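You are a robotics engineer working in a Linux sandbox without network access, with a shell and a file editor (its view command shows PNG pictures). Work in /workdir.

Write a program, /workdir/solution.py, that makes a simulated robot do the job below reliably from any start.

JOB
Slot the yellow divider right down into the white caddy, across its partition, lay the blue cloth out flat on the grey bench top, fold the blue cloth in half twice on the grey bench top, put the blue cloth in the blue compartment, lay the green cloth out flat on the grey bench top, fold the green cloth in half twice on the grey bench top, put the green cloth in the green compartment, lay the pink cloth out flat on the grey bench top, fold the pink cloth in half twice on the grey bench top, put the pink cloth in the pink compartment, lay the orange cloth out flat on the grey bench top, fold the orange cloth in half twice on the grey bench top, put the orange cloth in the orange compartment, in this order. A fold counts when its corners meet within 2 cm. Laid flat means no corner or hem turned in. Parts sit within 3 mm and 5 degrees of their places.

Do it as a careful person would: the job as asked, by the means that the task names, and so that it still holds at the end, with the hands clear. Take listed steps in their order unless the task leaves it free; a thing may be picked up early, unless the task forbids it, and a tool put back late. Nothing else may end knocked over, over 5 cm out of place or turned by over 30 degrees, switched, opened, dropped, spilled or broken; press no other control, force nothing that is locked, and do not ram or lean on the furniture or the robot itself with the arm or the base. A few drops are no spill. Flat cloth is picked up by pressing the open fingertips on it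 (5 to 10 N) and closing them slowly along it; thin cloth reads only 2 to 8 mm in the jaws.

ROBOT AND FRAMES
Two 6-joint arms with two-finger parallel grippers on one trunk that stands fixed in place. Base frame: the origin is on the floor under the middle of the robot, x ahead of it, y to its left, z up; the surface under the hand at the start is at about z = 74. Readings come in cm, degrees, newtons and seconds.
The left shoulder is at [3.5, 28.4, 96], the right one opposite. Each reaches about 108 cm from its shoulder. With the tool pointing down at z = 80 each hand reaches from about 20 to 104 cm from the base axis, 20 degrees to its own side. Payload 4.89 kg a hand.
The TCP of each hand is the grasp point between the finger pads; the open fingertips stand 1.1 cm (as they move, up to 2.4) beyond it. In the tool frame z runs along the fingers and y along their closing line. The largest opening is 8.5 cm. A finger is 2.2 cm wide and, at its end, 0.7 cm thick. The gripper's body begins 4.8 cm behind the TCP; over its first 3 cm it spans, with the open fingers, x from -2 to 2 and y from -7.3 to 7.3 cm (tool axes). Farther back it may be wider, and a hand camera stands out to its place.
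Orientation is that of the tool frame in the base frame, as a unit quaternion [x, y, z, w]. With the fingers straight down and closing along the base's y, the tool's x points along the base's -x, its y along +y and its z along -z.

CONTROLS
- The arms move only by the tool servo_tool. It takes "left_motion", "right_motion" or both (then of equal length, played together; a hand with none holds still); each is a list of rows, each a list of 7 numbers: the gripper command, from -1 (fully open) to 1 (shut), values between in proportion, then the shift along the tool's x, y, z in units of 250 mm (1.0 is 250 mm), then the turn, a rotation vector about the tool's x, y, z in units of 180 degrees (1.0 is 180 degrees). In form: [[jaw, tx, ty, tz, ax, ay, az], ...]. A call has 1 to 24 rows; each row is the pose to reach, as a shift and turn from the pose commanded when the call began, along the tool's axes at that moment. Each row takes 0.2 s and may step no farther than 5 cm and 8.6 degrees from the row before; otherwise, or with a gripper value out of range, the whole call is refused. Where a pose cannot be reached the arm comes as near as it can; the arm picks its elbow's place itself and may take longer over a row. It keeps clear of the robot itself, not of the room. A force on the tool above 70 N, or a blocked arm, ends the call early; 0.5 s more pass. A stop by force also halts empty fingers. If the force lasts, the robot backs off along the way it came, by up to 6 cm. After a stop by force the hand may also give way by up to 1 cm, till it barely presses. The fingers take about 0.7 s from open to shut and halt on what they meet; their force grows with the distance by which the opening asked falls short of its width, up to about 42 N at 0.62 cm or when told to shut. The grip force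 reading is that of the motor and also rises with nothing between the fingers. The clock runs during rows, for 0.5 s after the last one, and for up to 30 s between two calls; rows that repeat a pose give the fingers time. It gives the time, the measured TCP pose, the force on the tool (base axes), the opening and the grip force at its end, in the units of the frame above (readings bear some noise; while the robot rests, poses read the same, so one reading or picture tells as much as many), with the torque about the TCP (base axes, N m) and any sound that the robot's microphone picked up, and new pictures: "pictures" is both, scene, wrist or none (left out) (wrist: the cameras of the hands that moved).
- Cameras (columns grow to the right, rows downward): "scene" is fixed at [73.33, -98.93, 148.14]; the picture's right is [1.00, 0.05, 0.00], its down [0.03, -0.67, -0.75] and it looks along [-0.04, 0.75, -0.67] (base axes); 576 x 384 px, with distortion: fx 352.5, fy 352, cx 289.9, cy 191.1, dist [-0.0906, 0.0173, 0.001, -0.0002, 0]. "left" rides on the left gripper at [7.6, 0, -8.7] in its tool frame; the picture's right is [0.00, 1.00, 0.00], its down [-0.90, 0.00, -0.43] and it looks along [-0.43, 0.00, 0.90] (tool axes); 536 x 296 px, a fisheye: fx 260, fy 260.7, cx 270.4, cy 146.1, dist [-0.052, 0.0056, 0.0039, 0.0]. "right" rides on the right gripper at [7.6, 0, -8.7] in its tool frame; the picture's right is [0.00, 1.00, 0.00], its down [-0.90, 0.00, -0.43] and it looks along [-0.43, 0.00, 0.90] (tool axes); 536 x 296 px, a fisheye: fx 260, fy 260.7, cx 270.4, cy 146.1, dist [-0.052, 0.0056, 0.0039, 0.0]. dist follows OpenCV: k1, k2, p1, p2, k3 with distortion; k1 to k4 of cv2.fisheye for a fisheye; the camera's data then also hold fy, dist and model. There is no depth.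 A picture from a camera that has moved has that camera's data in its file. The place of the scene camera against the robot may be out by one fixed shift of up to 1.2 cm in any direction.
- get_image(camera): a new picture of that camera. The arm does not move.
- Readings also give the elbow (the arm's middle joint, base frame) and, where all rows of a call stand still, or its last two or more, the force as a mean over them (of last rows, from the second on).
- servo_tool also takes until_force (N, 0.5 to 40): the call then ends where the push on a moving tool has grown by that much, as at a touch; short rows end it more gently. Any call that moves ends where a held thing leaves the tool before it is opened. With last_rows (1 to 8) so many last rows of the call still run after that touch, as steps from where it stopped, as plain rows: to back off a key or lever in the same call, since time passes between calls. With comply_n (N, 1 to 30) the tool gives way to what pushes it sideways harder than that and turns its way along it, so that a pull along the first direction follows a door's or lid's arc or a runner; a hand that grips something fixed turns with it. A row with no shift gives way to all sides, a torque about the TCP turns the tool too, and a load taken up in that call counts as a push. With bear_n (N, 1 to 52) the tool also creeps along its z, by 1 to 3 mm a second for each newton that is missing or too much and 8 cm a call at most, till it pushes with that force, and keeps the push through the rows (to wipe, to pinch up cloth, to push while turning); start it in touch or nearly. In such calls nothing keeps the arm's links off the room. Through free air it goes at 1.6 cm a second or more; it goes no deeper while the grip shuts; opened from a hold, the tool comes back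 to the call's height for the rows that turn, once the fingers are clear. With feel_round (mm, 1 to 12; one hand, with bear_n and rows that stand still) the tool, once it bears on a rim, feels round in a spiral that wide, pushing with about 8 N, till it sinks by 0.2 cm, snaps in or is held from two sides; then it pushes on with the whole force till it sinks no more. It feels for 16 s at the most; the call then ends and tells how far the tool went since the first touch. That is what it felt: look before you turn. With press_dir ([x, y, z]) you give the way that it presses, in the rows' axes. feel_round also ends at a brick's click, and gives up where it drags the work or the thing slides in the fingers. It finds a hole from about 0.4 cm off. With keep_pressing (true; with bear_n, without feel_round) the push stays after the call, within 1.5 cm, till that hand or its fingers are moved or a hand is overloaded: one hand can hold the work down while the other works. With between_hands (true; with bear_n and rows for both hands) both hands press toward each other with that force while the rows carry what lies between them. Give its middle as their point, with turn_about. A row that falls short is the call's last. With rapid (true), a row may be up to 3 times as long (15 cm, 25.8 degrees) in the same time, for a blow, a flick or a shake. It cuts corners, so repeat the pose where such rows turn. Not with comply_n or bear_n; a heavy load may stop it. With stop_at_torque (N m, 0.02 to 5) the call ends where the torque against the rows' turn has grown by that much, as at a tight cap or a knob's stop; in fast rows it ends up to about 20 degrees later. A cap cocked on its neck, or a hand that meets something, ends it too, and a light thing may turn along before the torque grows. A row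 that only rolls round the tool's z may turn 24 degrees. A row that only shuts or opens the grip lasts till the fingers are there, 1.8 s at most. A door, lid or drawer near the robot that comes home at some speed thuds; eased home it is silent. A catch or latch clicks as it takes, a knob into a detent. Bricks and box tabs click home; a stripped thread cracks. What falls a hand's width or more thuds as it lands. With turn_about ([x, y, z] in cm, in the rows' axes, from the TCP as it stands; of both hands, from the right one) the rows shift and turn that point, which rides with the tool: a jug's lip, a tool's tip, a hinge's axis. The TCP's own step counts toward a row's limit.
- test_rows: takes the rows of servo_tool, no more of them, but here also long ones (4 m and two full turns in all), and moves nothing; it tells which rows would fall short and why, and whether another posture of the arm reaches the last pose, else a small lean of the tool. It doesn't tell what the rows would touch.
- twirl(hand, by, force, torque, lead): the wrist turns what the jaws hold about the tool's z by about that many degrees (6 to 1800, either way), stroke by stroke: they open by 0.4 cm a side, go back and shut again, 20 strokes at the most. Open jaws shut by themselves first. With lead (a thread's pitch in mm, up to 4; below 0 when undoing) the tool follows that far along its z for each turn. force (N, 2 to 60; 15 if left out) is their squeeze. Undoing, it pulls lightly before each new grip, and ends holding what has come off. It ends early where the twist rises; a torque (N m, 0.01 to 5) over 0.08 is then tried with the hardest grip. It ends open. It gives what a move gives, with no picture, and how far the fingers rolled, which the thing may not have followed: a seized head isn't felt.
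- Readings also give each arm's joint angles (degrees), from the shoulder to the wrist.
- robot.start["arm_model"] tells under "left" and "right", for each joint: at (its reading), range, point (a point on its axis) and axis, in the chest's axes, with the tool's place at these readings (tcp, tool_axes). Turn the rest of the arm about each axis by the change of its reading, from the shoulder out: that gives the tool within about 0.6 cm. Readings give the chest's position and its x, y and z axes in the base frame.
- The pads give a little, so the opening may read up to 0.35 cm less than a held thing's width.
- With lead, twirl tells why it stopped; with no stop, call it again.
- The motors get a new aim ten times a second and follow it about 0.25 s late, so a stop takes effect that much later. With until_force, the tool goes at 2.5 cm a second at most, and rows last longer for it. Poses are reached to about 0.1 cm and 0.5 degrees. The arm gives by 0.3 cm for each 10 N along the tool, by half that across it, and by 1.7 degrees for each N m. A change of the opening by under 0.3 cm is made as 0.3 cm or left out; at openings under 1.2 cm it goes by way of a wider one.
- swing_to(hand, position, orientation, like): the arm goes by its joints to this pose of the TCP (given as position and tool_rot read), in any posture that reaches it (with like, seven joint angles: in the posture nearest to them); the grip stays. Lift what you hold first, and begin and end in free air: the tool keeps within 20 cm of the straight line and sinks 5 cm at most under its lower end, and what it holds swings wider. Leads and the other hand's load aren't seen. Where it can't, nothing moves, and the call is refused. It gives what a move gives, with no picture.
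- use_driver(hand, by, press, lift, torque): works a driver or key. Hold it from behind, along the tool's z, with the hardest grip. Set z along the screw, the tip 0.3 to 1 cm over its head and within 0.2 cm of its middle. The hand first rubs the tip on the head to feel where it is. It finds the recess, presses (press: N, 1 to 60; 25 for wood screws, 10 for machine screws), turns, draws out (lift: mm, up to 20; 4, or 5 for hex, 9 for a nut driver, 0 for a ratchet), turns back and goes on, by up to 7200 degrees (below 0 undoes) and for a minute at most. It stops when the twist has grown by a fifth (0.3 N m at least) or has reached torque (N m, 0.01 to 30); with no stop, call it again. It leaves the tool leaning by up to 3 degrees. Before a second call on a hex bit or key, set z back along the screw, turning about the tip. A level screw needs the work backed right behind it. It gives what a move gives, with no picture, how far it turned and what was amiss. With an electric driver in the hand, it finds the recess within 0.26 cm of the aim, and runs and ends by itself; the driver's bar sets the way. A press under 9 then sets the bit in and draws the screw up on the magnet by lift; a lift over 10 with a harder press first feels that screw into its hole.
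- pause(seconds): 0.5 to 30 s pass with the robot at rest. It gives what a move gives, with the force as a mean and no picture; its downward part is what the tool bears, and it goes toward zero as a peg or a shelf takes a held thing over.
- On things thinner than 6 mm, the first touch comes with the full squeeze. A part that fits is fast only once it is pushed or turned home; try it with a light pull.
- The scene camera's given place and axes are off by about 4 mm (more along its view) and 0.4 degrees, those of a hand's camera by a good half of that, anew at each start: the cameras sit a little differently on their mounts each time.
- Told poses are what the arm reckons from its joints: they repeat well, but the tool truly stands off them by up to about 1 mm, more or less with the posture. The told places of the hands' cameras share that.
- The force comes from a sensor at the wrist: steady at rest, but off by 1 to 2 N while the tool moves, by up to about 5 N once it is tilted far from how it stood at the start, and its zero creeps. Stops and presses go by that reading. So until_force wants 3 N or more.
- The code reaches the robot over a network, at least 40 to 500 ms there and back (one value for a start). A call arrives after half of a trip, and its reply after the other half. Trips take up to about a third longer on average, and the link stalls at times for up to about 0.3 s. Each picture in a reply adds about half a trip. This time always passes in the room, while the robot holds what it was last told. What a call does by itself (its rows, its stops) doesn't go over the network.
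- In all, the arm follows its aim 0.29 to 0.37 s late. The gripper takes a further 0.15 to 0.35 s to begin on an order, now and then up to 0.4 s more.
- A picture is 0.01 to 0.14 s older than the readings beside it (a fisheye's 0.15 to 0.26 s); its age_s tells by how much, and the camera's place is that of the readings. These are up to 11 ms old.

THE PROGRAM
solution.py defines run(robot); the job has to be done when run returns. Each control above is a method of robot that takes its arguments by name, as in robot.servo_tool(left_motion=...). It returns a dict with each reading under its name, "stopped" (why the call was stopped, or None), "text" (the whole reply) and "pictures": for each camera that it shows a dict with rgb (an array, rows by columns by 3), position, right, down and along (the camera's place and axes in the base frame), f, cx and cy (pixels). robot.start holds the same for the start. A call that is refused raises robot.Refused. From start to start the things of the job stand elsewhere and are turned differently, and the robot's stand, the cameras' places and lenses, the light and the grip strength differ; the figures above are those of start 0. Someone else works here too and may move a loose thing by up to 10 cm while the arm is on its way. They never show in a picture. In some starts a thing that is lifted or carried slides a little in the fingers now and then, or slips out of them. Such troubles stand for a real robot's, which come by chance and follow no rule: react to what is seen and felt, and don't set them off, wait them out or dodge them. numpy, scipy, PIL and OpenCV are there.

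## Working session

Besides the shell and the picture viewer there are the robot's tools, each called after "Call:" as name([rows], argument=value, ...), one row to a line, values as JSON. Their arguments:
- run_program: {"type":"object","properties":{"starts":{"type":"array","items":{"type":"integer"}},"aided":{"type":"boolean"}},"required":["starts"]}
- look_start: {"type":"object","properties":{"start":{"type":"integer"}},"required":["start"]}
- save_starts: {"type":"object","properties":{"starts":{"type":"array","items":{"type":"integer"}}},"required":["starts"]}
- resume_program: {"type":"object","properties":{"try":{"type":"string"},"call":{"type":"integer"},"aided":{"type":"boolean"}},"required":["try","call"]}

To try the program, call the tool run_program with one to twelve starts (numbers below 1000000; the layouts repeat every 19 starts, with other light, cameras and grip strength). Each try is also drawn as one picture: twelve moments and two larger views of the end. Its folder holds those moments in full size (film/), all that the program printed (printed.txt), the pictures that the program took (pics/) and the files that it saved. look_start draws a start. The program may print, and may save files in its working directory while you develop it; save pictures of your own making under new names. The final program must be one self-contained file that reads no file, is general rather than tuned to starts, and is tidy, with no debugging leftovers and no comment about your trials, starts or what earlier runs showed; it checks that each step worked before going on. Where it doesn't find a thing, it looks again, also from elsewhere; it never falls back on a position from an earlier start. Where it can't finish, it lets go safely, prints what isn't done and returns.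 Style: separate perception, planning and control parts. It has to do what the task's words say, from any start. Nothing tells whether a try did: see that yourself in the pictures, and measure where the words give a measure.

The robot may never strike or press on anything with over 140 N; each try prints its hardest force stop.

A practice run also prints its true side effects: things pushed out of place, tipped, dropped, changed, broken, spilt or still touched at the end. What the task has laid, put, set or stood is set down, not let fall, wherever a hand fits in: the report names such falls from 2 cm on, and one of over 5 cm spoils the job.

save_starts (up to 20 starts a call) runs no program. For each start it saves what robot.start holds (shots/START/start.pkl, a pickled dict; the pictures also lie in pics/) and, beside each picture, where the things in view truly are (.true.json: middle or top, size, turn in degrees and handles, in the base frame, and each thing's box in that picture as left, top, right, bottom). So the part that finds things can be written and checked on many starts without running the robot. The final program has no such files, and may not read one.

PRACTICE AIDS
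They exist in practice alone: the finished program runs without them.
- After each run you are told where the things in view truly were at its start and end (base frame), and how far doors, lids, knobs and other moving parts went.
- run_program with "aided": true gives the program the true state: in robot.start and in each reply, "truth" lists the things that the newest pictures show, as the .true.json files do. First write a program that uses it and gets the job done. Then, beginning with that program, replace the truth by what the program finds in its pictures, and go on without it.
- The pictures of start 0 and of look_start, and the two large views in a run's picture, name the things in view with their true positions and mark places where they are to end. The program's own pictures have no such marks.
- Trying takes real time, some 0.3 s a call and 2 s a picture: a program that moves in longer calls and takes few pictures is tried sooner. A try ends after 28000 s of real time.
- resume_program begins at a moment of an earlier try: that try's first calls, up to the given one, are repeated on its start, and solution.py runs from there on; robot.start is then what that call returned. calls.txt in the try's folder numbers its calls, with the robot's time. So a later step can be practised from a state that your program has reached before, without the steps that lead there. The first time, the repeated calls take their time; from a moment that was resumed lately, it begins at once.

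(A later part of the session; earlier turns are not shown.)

```bash
cd /workdir && cp -r src old/src_052; python3 fs.py 052
```

```text
249 SLOT 0.1 67.0 
  B@100 .36 [2] u2.36 d u-0.26(25.0,35.1) > T54/8 u-0.28(25.3,35.6) [2] F1#84=0.5 E-0.50 > 60/0 F2#101=0.7 E-0.77 > 60/0 STOW#120=1.0 top1.9 E-0.71 
  G@336 .21 [2] !the fingers hold nothing. .22 [1] .25 [2] .47 [2] .61 [2] u6.24 d u0.44(23.9,33.4) > T54/8 u0.34(24.2,33.9) s u0.07(24.8,34.8) d u-0.02(24.9,34.9) [2] F1#219=1.4 E-0.67 > 60/0 F2#236=1.4 E-0.81 > 60/0 STOW#255=1.7 top1.8 E-0.63 
  P@717 .21 [2] .53 [2] u1.40 d u-0.37(25.0,35.1) > T54/8 u-0.28(25.3,35.6) [2] F1#312=0.5 E-0.55 > 60/0 F2#329=0.7 E0.31 !second fold don't meet. .25 [1] .32 [2] !stopped in row 13 (left hand): the held thing left the tool .18 [2] .33 [2] u3.59 d u-0.03(24.2,33.9) > T54/8 u-0.28(25.0,35.1) [2] F1#412=0.8 E-0.41 > 60/0 F2#429=0.7 E-0.81 > 60/0 STOW#448=0.9 top2.6 E-0.72 
  O@1277 .38 [2] .43 [2] .62 [2] u10.08 d u-0.25(24.9,35.3) > T54/8 u-0.31(25.3,35.7) [2] F1#517=0.5 E-0.46 > 60/0 F2#534=0.6 E-0.84 > 60/0 STOW#553=0.7 top1.8 E-0.52 !The job is done. t 1587.4
269 SLOT 0.1 61.7 
  B@91 .36 [2] u1.53 d u-0.24(24.2,34.4) > T48/30 u-0.27(25.2,35.7) [2] F1#84=0.6 E-0.46 > 48/22 F2#101=1.2 E-0.59 > 52/15 STOW#120=0.8 top2.2 E-0.84 
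  G@301 .5 [2] u1.20(24.3,34.8) d u-0.26(25.2,35.9) > T48/30 !the fingers hold nothing. u2.96 d u0.05(24.6,34.9) > T48/30 u-0.17(24.2,35.0) [2] F1#185=0.3 E-0.55 > 48/22 F2#202=1.2 E-0.58 > 52/15 STOW#221=1.3 top4.0 E0.08 [1] !it did not stay folded in its compartment. .24 [1] !the fingers hold nothing. .23 [1] .26 [2] .37 [2] u1.19(22.8,32.6) d u0.34(23.4,33.7) > T48/30 u0.16(24.1,33.8) s u0.07(24.5,34.6) d u0.16(24.5,34.4) > T48/30 u0.25(24.0,33.5) s u0.05(24.7,34.4) [2] F1#347=1.1 E-0.66 > 48/22 F2#364=2.2 E-0.72 > 52/15 STOW#383=2.4 top2.1 E-0.47 
  P@975 .24 [2] u6.08 d u-0.15(24.9,34.5) > T48/30 !the fingers hold nothing. u3.83 d u0.33(24.7,33.9) s u0.44(24.6,33.9) [2] u5.16 d u0.24(24.6,34.5) > T48/30 u0.33(24.8,34.9) s u0.41(24.7,34.6) d u0.33(24.9,35.0) !A corner of the pink cloth stays creased. [2] F1#483=2.5 E-0.62 > 48/22 F2#502=2.6 E-0.81 > 52/15 STOW#521=2.7 top2.8 E-0.73 
  O@1315 .38 [2] u0.11(23.5,33.7) d u0.01(24.1,34.4) > T48/30 !the fingers hold nothing. u1.03(23.3,33.5) d u-0.26(24.5,35.0) [2] F1#570=0.6 E-0.42 > 48/22 F2#587=1.8 E-0.03 > > > 48/22 STOW#621=15.5 top6.1 E6.44 [1] !it did not stay folded in its compartment. .31 [1] .47 [2] !the fingers hold nothing. .47 [2] u7.32 d u0.06(24.8,34.9) > T48/30 u0.08(24.5,33.7) d u0.17(24.6,33.7) s u0.06(24.5,33.9) > T48/30 u0.14(24.8,34.7) d u0.32(24.8,35.0) s u-0.12(25.0,35.4) [2] F1#736=0.6 E-0.42 > 48/22 F2#753=0.7 E-0.43 > 52/15 STOW#772=0.7 top1.8 E0.12 [1] !it did not stay folded in its compartment. .27 [1] .33 [2] !the fingers hold nothing. .33 STOP t 2031.4
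275 SLOT 0.09 70.2 
  B@104 .36 [2] u0.66(22.3,31.5) d u0.51(23.7,33.5) [2] u5.08 d u-0.28(25.1,35.5) > T48/22 u-0.27(25.1,35.4) [2] F1#101=0.7 E-0.63 > > 52/15 F2#124=1.9 E0.30 !second fold don't meet. .25 [1] .31 [2] !the fingers hold nothing. .3 [2] .2 [2] .49 [2] u9.93 d u1.27(22.0,31.4) > T48/22 u-0.03(24.2,34.9) d u-0.06(24.5,35.2) > T48/22 u1.04(24.1,34.1) s u0.30(24.5,34.9) d u0.29(24.3,34.8) > T48/22 u0.29(24.5,34.9) [2] F1#266=1.3 E-0.50 > 52/15 F2#284=0.3 E-0.66 > 54/8 STOW#305=0.5 top2.3 E-0.73 
  G@890 .22 [2] .37 [2] .48 [2] u-0.02(23.8,34.2) d u-0.27(24.5,35.0) > T48/22 u0.29(24.4,34.7) s u-0.05(25.0,35.5) d u-0.04(24.9,35.4) [2] F1#393=0.4 E-0.59 > 52/15 F2#411=8.1 E2.00 !second fold don't meet. .25 [1] .37 [2] !stopped in row 19 (right hand): the held thing left the tool .46 [2] .46 [2] u2.55 d u-0.37(25.1,35.4) > T48/22 u0.28(24.5,34.3) s u-0.15(24.9,35.1) [2] F1#498=0.6 E-0.07 > 52/15 F2#516=1.5 E-0.08 > 54/0 STOW#537=1.7 top2.4 E-0.51 
  P@1552 .23 [2] !the fingers hold nothing. .24 [2] .28 [2] .49 [2] !stopped in row 19 (right hand): the held thing left the tool u7.24 d u-0.28(24.7,34.9) > T48/22 u-0.27(25.1,35.8) [2] F1#614=1.2 E-0.02 > 52/15 F2#632=1.8 E0.50 !second fold don't meet. .25 [1] .27 [2] !stopped in row 16 (left hand): the held thing left the tool .26 STOP t 1914.3
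280 SLOT 0.12 60.9 
  B@93 .36 [2] u0.59(23.8,34.3) d u-0.14(25.0,35.5) > T60/0 u-0.27(25.4,35.9) [2] F1#84=0.5 E-0.43 > 60/0 F2#100=0.7 E-0.86 > 60/0 STOW#119=0.7 top1.8 E-0.86 
  G@301 .25 [1] .4 [2] .44 [2] !the fingers hold nothing. .44 [2] .63 [2] u13.33 d u4.38 > T60/0 !the fingers hold nothing. u3.87 s u3.93 d u3.22 > T60/0 !the fingers hold nothing. u3.31 s u3.99 d u3.63 > T60/0 !stopped in row 9 (left hand): the held thing left the tool .47 [2] .38 [2] .66 [2] .69 d .75 > T60/0 u1.81 s u1.83 d u6.51 [2] u13.83 d u1.71 > T60/0 u0.49(24.0,33.8) !A corner of the green cloth stays creased. [2] F1#357=2.1 E-0.65 > 60/0 F2#373=0.5 E-0.32 > > > !it would not slide to the bench's edge. .25 [1] .3 [2] .55 [2] .61 [2] .72 d u5.84 [2] u6.82 d u5.88 [2] u7.77 d u-0.23(24.7,35.0) > T60/0 u-0.19(24.9,35.2) [2] F1#504=0.7 E-0.27 > 60/0 F2#520=0.5 E-0.83 > 60/0 STOW#539=0.9 top2.2 E-0.77 
  P@1403 .25 [1] .38 [2] u14.61 d u-0.35(25.2,35.3) > T60/0 u-0.26(25.3,35.9) [2] F1#595=0.5 E-0.47 > 60/0 F2#611=0.9 E-0.40 > 60/0 STOW#630=0.8 top1.7 E-0.41 
  O@1627 .37 [1] .41 [2] u6.02 d u-0.28(24.9,35.4) > T60/0 u-0.27(25.0,35.2) [2] F1#686=0.9 E-0.38 > 60/0 F2#705=0.9 E-0.71 > 60/0 STOW#724=0.5 top1.8 E-0.67 !The job is done. t 1861.9
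283 SLOT 0.15 64.2 
  B@94 .36 [2] u0.89(23.0,33.3) d u-0.03(23.8,35.0) > T48/22 u-0.14(24.9,35.7) [2] F1#85=0.2 E-0.49 > 52/15 F2#103=0.5 E-0.55 > 54/8 STOW#124=0.9 top2.3 E-0.87 
  G@316 .23 [2] !the fingers hold nothing. .25 [2] .22 [2] .68 [2] u17.83 d u0.17(24.4,35.2) > T48/22 u-0.26(25.2,35.6) [2] F1#200=0.3 E-0.78 > 52/15 F2#218=18.5 E2.40 !second fold don't meet. .27 [1] .34 [2] .5 [2] !the fingers hold nothing. .51 [2] .75 d u2.53 [2] u6.25 d u1.88 > T48/22 u-0.17(24.9,35.4) [2] F1#312=0.5 E-0.47 > 52/15 !the fingers hold nothing. .45 [1] .35 [2] !the fingers hold nothing. .35 [2] .67 [2] u6.97 d u0.29(23.3,34.5) > T48/22 u-0.05(24.8,35.0) d u-0.04(25.0,35.2) > T48/22 u0.36(22.4,33.9) s u0.20(22.9,34.5) d u0.22(23.1,34.7) > T48/22 u0.14(24.5,35.0) [2] F1#450=1.0 E-0.41 > 52/15 F2#468=17.7 E2.49 !second fold don't meet. .27 [1] .31 [2] .41 [2] u7.05 d u-0.04(24.1,34.3) > T48/22 u-0.14(24.6,35.1) [2] F1#538=1.1 E0.34 !first fold don't meet. .49 [2] u0.72(23.7,33.9) d u-0.16(24.6,35.2) > T48/22 !the fingers hold nothing. u6.60 d u-0.09(24.5,35.0) [2] F1#588=1.2 E0.34 !first fold don't meet. .49 [2] u2.32 d u-0.27(24.8,35.3) > T48/22 !the fingers hold nothing. u4.91 d u0.03(24.6,35.2) > T48/22 !the fingers hold nothing. u6.83 d u0.04(24.8,35.1) [2] F1#655=1.1 E0.34 !first fold don't meet. .49 [2] u1.97 d u-0.27(25.0,35.7) > T48/22 !the fingers hold nothing. u1.79 d u-0.06(24.3,35.1) > T48/22 !the fingers hold nothing. u3.90 d u0.09(24.6,35.3) > T48/22 u1.99 d u1.65 [2] u15.18 d u-0.27(24.6,35.4) > T48/22 !the fingers hold nothing. u2.43 d u-0.27(24.9,35.5) STOP t 2007.2
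284 SLOT 0.05 71.2 
  B@105 .36 [2] u3.02 d u-0.22(24.7,34.6) > T60/0 u-0.36(25.3,35.9) [2] F1#84=0.4 E-0.59 > 60/0 F2#101=0.9 E-0.63 > 60/0 STOW#120=0.7 top1.9 E-0.62 
  G@340 .25 [2] .37 [2] u0.73(24.4,34.9) d u-0.37(25.2,35.6) > T60/0 u-0.26(25.3,35.9) [2] F1#177=0.0 E-0.62 > 60/0 F2#194=0.8 E-0.65 > 60/0 STOW#213=0.6 top1.8 E-0.60 
  P@614 .34 [2] .59 [2] u5.82 d u0.45(24.4,34.9) > T60/0 u-0.27(25.2,35.4) [2] F1#274=0.9 E-0.35 > 60/0 F2#291=1.7 E-0.45 > 60/0 STOW#310=1.2 top2.5 E-0.68 
  O@889 .38 [1] .74 [2] u5.36 d u-0.06(24.3,33.9) > T60/0 u-0.19(25.0,35.6) [2] F1#368=0.7 E-0.35 > 60/0 F2#385=0.4 E-0.75 > 60/0 STOW#404=0.4 top1.7 E-0.59 !The job is done. t 1167.1
```

```bash
cd /workdir && ls && wc -l src/*.py && cat build.sh && python3 fs.py 052
```

```text
__pycache__
build.sh
col.py
d1.py
ed.py
film.py
fs.py
hang.py
lg.sh
lib.py
lk.sh
ml.sh
mock.py
mont.py
old
peek.py
pics
pl.py
pl2.py
pv.py
res.sh
rp.py
rr.sh
runs
sheet.py
shots
solution.py
src
start0
t1.py
t10.py
t11.py
t12.py
t13.py
t14.py
t15.py
t16.py
t17.py
t18.py
t19.py
t2.py
t20.py
t21.py
t22.py
t23.py
t24.py
t25.py
t26.py
t27.py
t28.py
t29.py
t3.py
t30.py
t31.py
t32.py
t33.py
t34.py
t35.py
t36.py
t37.py
t38.py
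t39.py
t4.py
t40.py
t5.py
t6.py
t7.py
t8.py
t9.py
tv.py
ty.py
tz.py
v
ws.py
z.py
zj.py
zz.py
    84 src/base0.py
     1 src/cap.py
    39 src/dev.py
    57 src/dev2.py
     8 src/dev3.py
   119 src/e.py
    20 src/e1.py
    14 src/e10.py
    13 src/e11.py
    12 src/e12.py
    24 src/e13.py
    48 src/e14.py
    68 src/e15.py
    59 src/e16.py
    90 src/e17.py
    93 src/e18.py
    63 src/e19.py
    30 src/e2.py
    83 src/e20.py
    93 src/e21.py
    64 src/e22.py
    48 src/e23.py
    66 src/e24.py
    60 src/e25.py
    53 src/e26.py
    43 src/e27.py
    43 src/e28.py
    48 src/e29.py
    25 src/e3.py
    22 src/e30.py
    79 src/e31.py
    57 src/e32.py
    60 src/e33.py
   118 src/e34.py
     3 src/e35.py
    13 src/e36.py
    14 src/e37.py
    33 src/e4.py
    39 src/e5.py
    77 src/e6.py
    27 src/e7.py
    36 src/e8.py
    37 src/e9.py
    82 src/ex.py
    25 src/geo.py
    92 src/p0_head.py
   302 src/p1_percep.py
   272 src/p2_cloth.py
   195 src/p3_plan.py
   493 src/p4_clothplan.py
   124 src/p5_control.py
   234 src/p6_hands.py
   299 src/p7_job.py
    54 src/x31.py
    32 src/x32.py
    35 src/x33.py
    93 src/x34.py
  4415 total
#!/bin/bash
cd /workdir
if [ -n "$1" ]; then cat src/p[0-9]*.py src/dev.py src/dev2.py src/dev3.py src/$1 > solution.py; else cat src/p[0-9]*.py > solution.py; fi
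cat src/p[0-9]*.py > lib.py
python3 -m py_compile solution.py
249 SLOT 0.1 67.0 
  B@100 .36 [2] u2.36 d u-0.26(25.0,35.1) > T54/8 u-0.28(25.3,35.6) [2] F1#84=0.5 E-0.50 > 60/0 F2#101=0.7 E-0.77 > 60/0 STOW#120=1.0 top1.9 E-0.71 
  G@336 .21 [2] !the fingers hold nothing. .22 [1] .25 [2] .47 [2] .61 [2] u6.24 d u0.44(23.9,33.4) > T54/8 u0.34(24.2,33.9) s u0.07(24.8,34.8) d u-0.02(24.9,34.9) [2] F1#219=1.4 E-0.67 > 60/0 F2#236=1.4 E-0.81 > 60/0 STOW#255=1.7 top1.8 E-0.63 
  P@717 .21 [2] .53 [2] u1.40 d u-0.37(25.0,35.1) > T54/8 u-0.28(25.3,35.6) [2] F1#312=0.5 E-0.55 > 60/0 F2#329=0.7 E0.31 !second fold don't meet. .25 [1] .32 [2] !stopped in row 13 (left hand): the held thing left the tool .18 [2] .33 [2] u3.59 d u-0.03(24.2,33.9) > T54/8 u-0.28(25.0,35.1) [2] F1#412=0.8 E-0.41 > 60/0 F2#429=0.7 E-0.81 > 60/0 STOW#448=0.9 top2.6 E-0.72 
  O@1277 .38 [2] .43 [2] .62 [2] u10.08 d u-0.25(24.9,35.3) > T54/8 u-0.31(25.3,35.7) [2] F1#517=0.5 E-0.46 > 60/0 F2#534=0.6 E-0.84 > 60/0 STOW#553=0.7 top1.8 E-0.52 !The job is done. t 1587.4
269 SLOT 0.1 61.7 
  B@91 .36 [2] u1.53 d u-0.24(24.2,34.4) > T48/30 u-0.27(25.2,35.7) [2] F1#84=0.6 E-0.46 > 48/22 F2#101=1.2 E-0.59 > 52/15 STOW#120=0.8 top2.2 E-0.84 
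  G@301 .5 [2] u1.20(24.3,34.8) d u-0.26(25.2,35.9) > T48/30 !the fingers hold nothing. u2.96 d u0.05(24.6,34.9) > T48/30 u-0.17(24.2,35.0) [2] F1#185=0.3 E-0.55 > 48/22 F2#202=1.2 E-0.58 > 52/15 STOW#221=1.3 top4.0 E0.08 [1] !it did not stay folded in its compartment. .24 [1] !the fingers hold nothing. .23 [1] .26 [2] .37 [2] u1.19(22.8,32.6) d u0.34(23.4,33.7) > T48/30 u0.16(24.1,33.8) s u0.07(24.5,34.6) d u0.16(24.5,34.4) > T48/30 u0.25(24.0,33.5) s u0.05(24.7,34.4) [2] F1#347=1.1 E-0.66 > 48/22 F2#364=2.2 E-0.72 > 52/15 STOW#383=2.4 top2.1 E-0.47 
  P@975 .24 [2] u6.08 d u-0.15(24.9,34.5) > T48/30 !the fingers hold nothing. u3.83 d u0.33(24.7,33.9) s u0.44(24.6,33.9) [2] u5.16 d u0.24(24.6,34.5) > T48/30 u0.33(24.8,34.9) s u0.41(24.7,34.6) d u0.33(24.9,35.0) !A corner of the pink cloth stays creased. [2] F1#483=2.5 E-0.62 > 48/22 F2#502=2.6 E-0.81 > 52/15 STOW#521=2.7 top2.8 E-0.73 
  O@1315 .38 [2] u0.11(23.5,33.7) d u0.01(24.1,34.4) > T48/30 !the fingers hold nothing. u1.03(23.3,33.5) d u-0.26(24.5,35.0) [2] F1#570=0.6 E-0.42 > 48/22 F2#587=1.8 E-0.03 > > > 48/22 STOW#621=15.5 top6.1 E6.44 [1] !it did not stay folded in its compartment. .31 [1] .47 [2] !the fingers hold nothing. .47 [2] u7.32 d u0.06(24.8,34.9) > T48/30 u0.08(24.5,33.7) d u0.17(24.6,33.7) s u0.06(24.5,33.9) > T48/30 u0.14(24.8,34.7) d u0.32(24.8,35.0) s u-0.12(25.0,35.4) [2] F1#736=0.6 E-0.42 > 48/22 F2#753=0.7 E-0.43 > 52/15 STOW#772=0.7 top1.8 E0.12 [1] !it did not stay folded in its compartment. .27 [1] .33 [2] !the fingers hold nothing. .33 STOP t 2031.4
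275 SLOT 0.09 70.2 
  B@104 .36 [2] u0.66(22.3,31.5) d u0.51(23.7,33.5) [2] u5.08 d u-0.28(25.1,35.5) > T48/22 u-0.27(25.1,35.4) [2] F1#101=0.7 E-0.63 > > 52/15 F2#124=1.9 E0.30 !second fold don't meet. .25 [1] .31 [2] !the fingers hold nothing. .3 [2] .2 [2] .49 [2] u9.93 d u1.27(22.0,31.4) > T48/22 u-0.03(24.2,34.9) d u-0.06(24.5,35.2) > T48/22 u1.04(24.1,34.1) s u0.30(24.5,34.9) d u0.29(24.3,34.8) > T48/22 u0.29(24.5,34.9) [2] F1#266=1.3 E-0.50 > 52/15 F2#284=0.3 E-0.66 > 54/8 STOW#305=0.5 top2.3 E-0.73 
  G@890 .22 [2] .37 [2] .48 [2] u-0.02(23.8,34.2) d u-0.27(24.5,35.0) > T48/22 u0.29(24.4,34.7) s u-0.05(25.0,35.5) d u-0.04(24.9,35.4) [2] F1#393=0.4 E-0.59 > 52/15 F2#411=8.1 E2.00 !second fold don't meet. .25 [1] .37 [2] !stopped in row 19 (right hand): the held thing left the tool .46 [2] .46 [2] u2.55 d u-0.37(25.1,35.4) > T48/22 u0.28(24.5,34.3) s u-0.15(24.9,35.1) [2] F1#498=0.6 E-0.07 > 52/15 F2#516=1.5 E-0.08 > 54/0 STOW#537=1.7 top2.4 E-0.51 
  P@1552 .23 [2] !the fingers hold nothing. .24 [2] .28 [2] .49 [2] !stopped in row 19 (right hand): the held thing left the tool u7.24 d u-0.28(24.7,34.9) > T48/22 u-0.27(25.1,35.8) [2] F1#614=1.2 E-0.02 > 52/15 F2#632=1.8 E0.50 !second fold don't meet. .25 [1] .27 [2] !stopped in row 16 (left hand): the held thing left the tool .26 STOP t 1914.3
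280 SLOT 0.12 60.9 
  B@93 .36 [2] u0.59(23.8,34.3) d u-0.14(25.0,35.5) > T60/0 u-0.27(25.4,35.9) [2] F1#84=0.5 E-0.43 > 60/0 F2#100=0.7 E-0.86 > 60/0 STOW#119=0.7 top1.8 E-0.86 
  G@301 .25 [1] .4 [2] .44 [2] !the fingers hold nothing. .44 [2] .63 [2] u13.33 d u4.38 > T60/0 !the fingers hold nothing. u3.87 s u3.93 d u3.22 > T60/0 !the fingers hold nothing. u3.31 s u3.99 d u3.63 > T60/0 !stopped in row 9 (left hand): the held thing left the tool .47 [2] .38 [2] .66 [2] .69 d .75 > T60/0 u1.81 s u1.83 d u6.51 [2] u13.83 d u1.71 > T60/0 u0.49(24.0,33.8) !A corner of the green cloth stays creased. [2] F1#357=2.1 E-0.65 > 60/0 F2#373=0.5 E-0.32 > > > !it would not slide to the bench's edge. .25 [1] .3 [2] .55 [2] .61 [2] .72 d u5.84 [2] u6.82 d u5.88 [2] u7.77 d u-0.23(24.7,35.0) > T60/0 u-0.19(24.9,35.2) [2] F1#504=0.7 E-0.27 > 60/0 F2#520=0.5 E-0.83 > 60/0 STOW#539=0.9 top2.2 E-0.77 
  P@1403 .25 [1] .38 [2] u14.61 d u-0.35(25.2,35.3) > T60/0 u-0.26(25.3,35.9) [2] F1#595=0.5 E-0.47 > 60/0 F2#611=0.9 E-0.40 > 60/0 STOW#630=0.8 top1.7 E-0.41 
  O@1627 .37 [1] .41 [2] u6.02 d u-0.28(24.9,35.4) > T60/0 u-0.27(25.0,35.2) [2] F1#686=0.9 E-0.38 > 60/0 F2#705=0.9 E-0.71 > 60/0 STOW#724=0.5 top1.8 E-0.67 !The job is done. t 1861.9
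283 SLOT 0.15 64.2 
  B@94 .36 [2] u0.89(23.0,33.3) d u-0.03(23.8,35.0) > T48/22 u-0.14(24.9,35.7) [2] F1#85=0.2 E-0.49 > 52/15 F2#103=0.5 E-0.55 > 54/8 STOW#124=0.9 top2.3 E-0.87 
  G@316 .23 [2] !the fingers hold nothing. .25 [2] .22 [2] .68 [2] u17.83 d u0.17(24.4,35.2) > T48/22 u-0.26(25.2,35.6) [2] F1#200=0.3 E-0.78 > 52/15 F2#218=18.5 E2.40 !second fold don't meet. .27 [1] .34 [2] .5 [2] !the fingers hold nothing. .51 [2] .75 d u2.53 [2] u6.25 d u1.88 > T48/22 u-0.17(24.9,35.4) [2] F1#312=0.5 E-0.47 > 52/15 !the fingers hold nothing. .45 [1] .35 [2] !the fingers hold nothing. .35 [2] .67 [2] u6.97 d u0.29(23.3,34.5) > T48/22 u-0.05(24.8,35.0) d u-0.04(25.0,35.2) > T48/22 u0.36(22.4,33.9) s u0.20(22.9,34.5) d u0.22(23.1,34.7) > T48/22 u0.14(24.5,35.0) [2] F1#450=1.0 E-0.41 > 52/15 F2#468=17.7 E2.49 !second fold don't meet. .27 [1] .31 [2] .41 [2] u7.05 d u-0.04(24.1,34.3) > T48/22 u-0.14(24.6,35.1) [2] F1#538=1.1 E0.34 !first fold don't meet. .49 [2] u0.72(23.7,33.9) d u-0.16(24.6,35.2) > T48/22 !the fingers hold nothing. u6.60 d u-0.09(24.5,35.0) [2] F1#588=1.2 E0.34 !first fold don't meet. .49 [2] u2.32 d u-0.27(24.8,35.3) > T48/22 !the fingers hold nothing. u4.91 d u0.03(24.6,35.2) > T48/22 !the fingers hold nothing. u6.83 d u0.04(24.8,35.1) [2] F1#655=1.1 E0.34 !first fold don't meet. .49 [2] u1.97 d u-0.27(25.0,35.7) > T48/22 !the fingers hold nothing. u1.79 d u-0.06(24.3,35.1) > T48/22 !the fingers hold nothing. u3.90 d u0.09(24.6,35.3) > T48/22 u1.99 d u1.65 [2] u15.18 d u-0.27(24.6,35.4) > T48/22 !the fingers hold nothing. u2.43 d u-0.27(24.9,35.5) STOP t 2007.2
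284 SLOT 0.05 71.2 
  B@105 .36 [2] u3.02 d u-0.22(24.7,34.6) > T60/0 u-0.36(25.3,35.9) [2] F1#84=0.4 E-0.59 > 60/0 F2#101=0.9 E-0.63 > 60/0 STOW#120=0.7 top1.9 E-0.62 
  G@340 .25 [2] .37 [2] u0.73(24.4,34.9) d u-0.37(25.2,35.6) > T60/0 u-0.26(25.3,35.9) [2] F1#177=0.0 E-0.62 > 60/0 F2#194=0.8 E-0.65 > 60/0 STOW#213=0.6 top1.8 E-0.60 
  P@614 .34 [2] .59 [2] u5.82 d u0.45(24.4,34.9) > T60/0 u-0.27(25.2,35.4) [2] F1#274=0.9 E-0.35 > 60/0 F2#291=1.7 E-0.45 > 60/0 STOW#310=1.2 top2.5 E-0.68 
  O@889 .38 [1] .74 [2] u5.36 d u-0.06(24.3,33.9) > T60/0 u-0.19(25.0,35.6) [2] F1#368=0.7 E-0.35 > 60/0 F2#385=0.4 E-0.75 > 60/0 STOW#404=0.4 top1.7 E-0.59 !The job is done. t 1167.1
```

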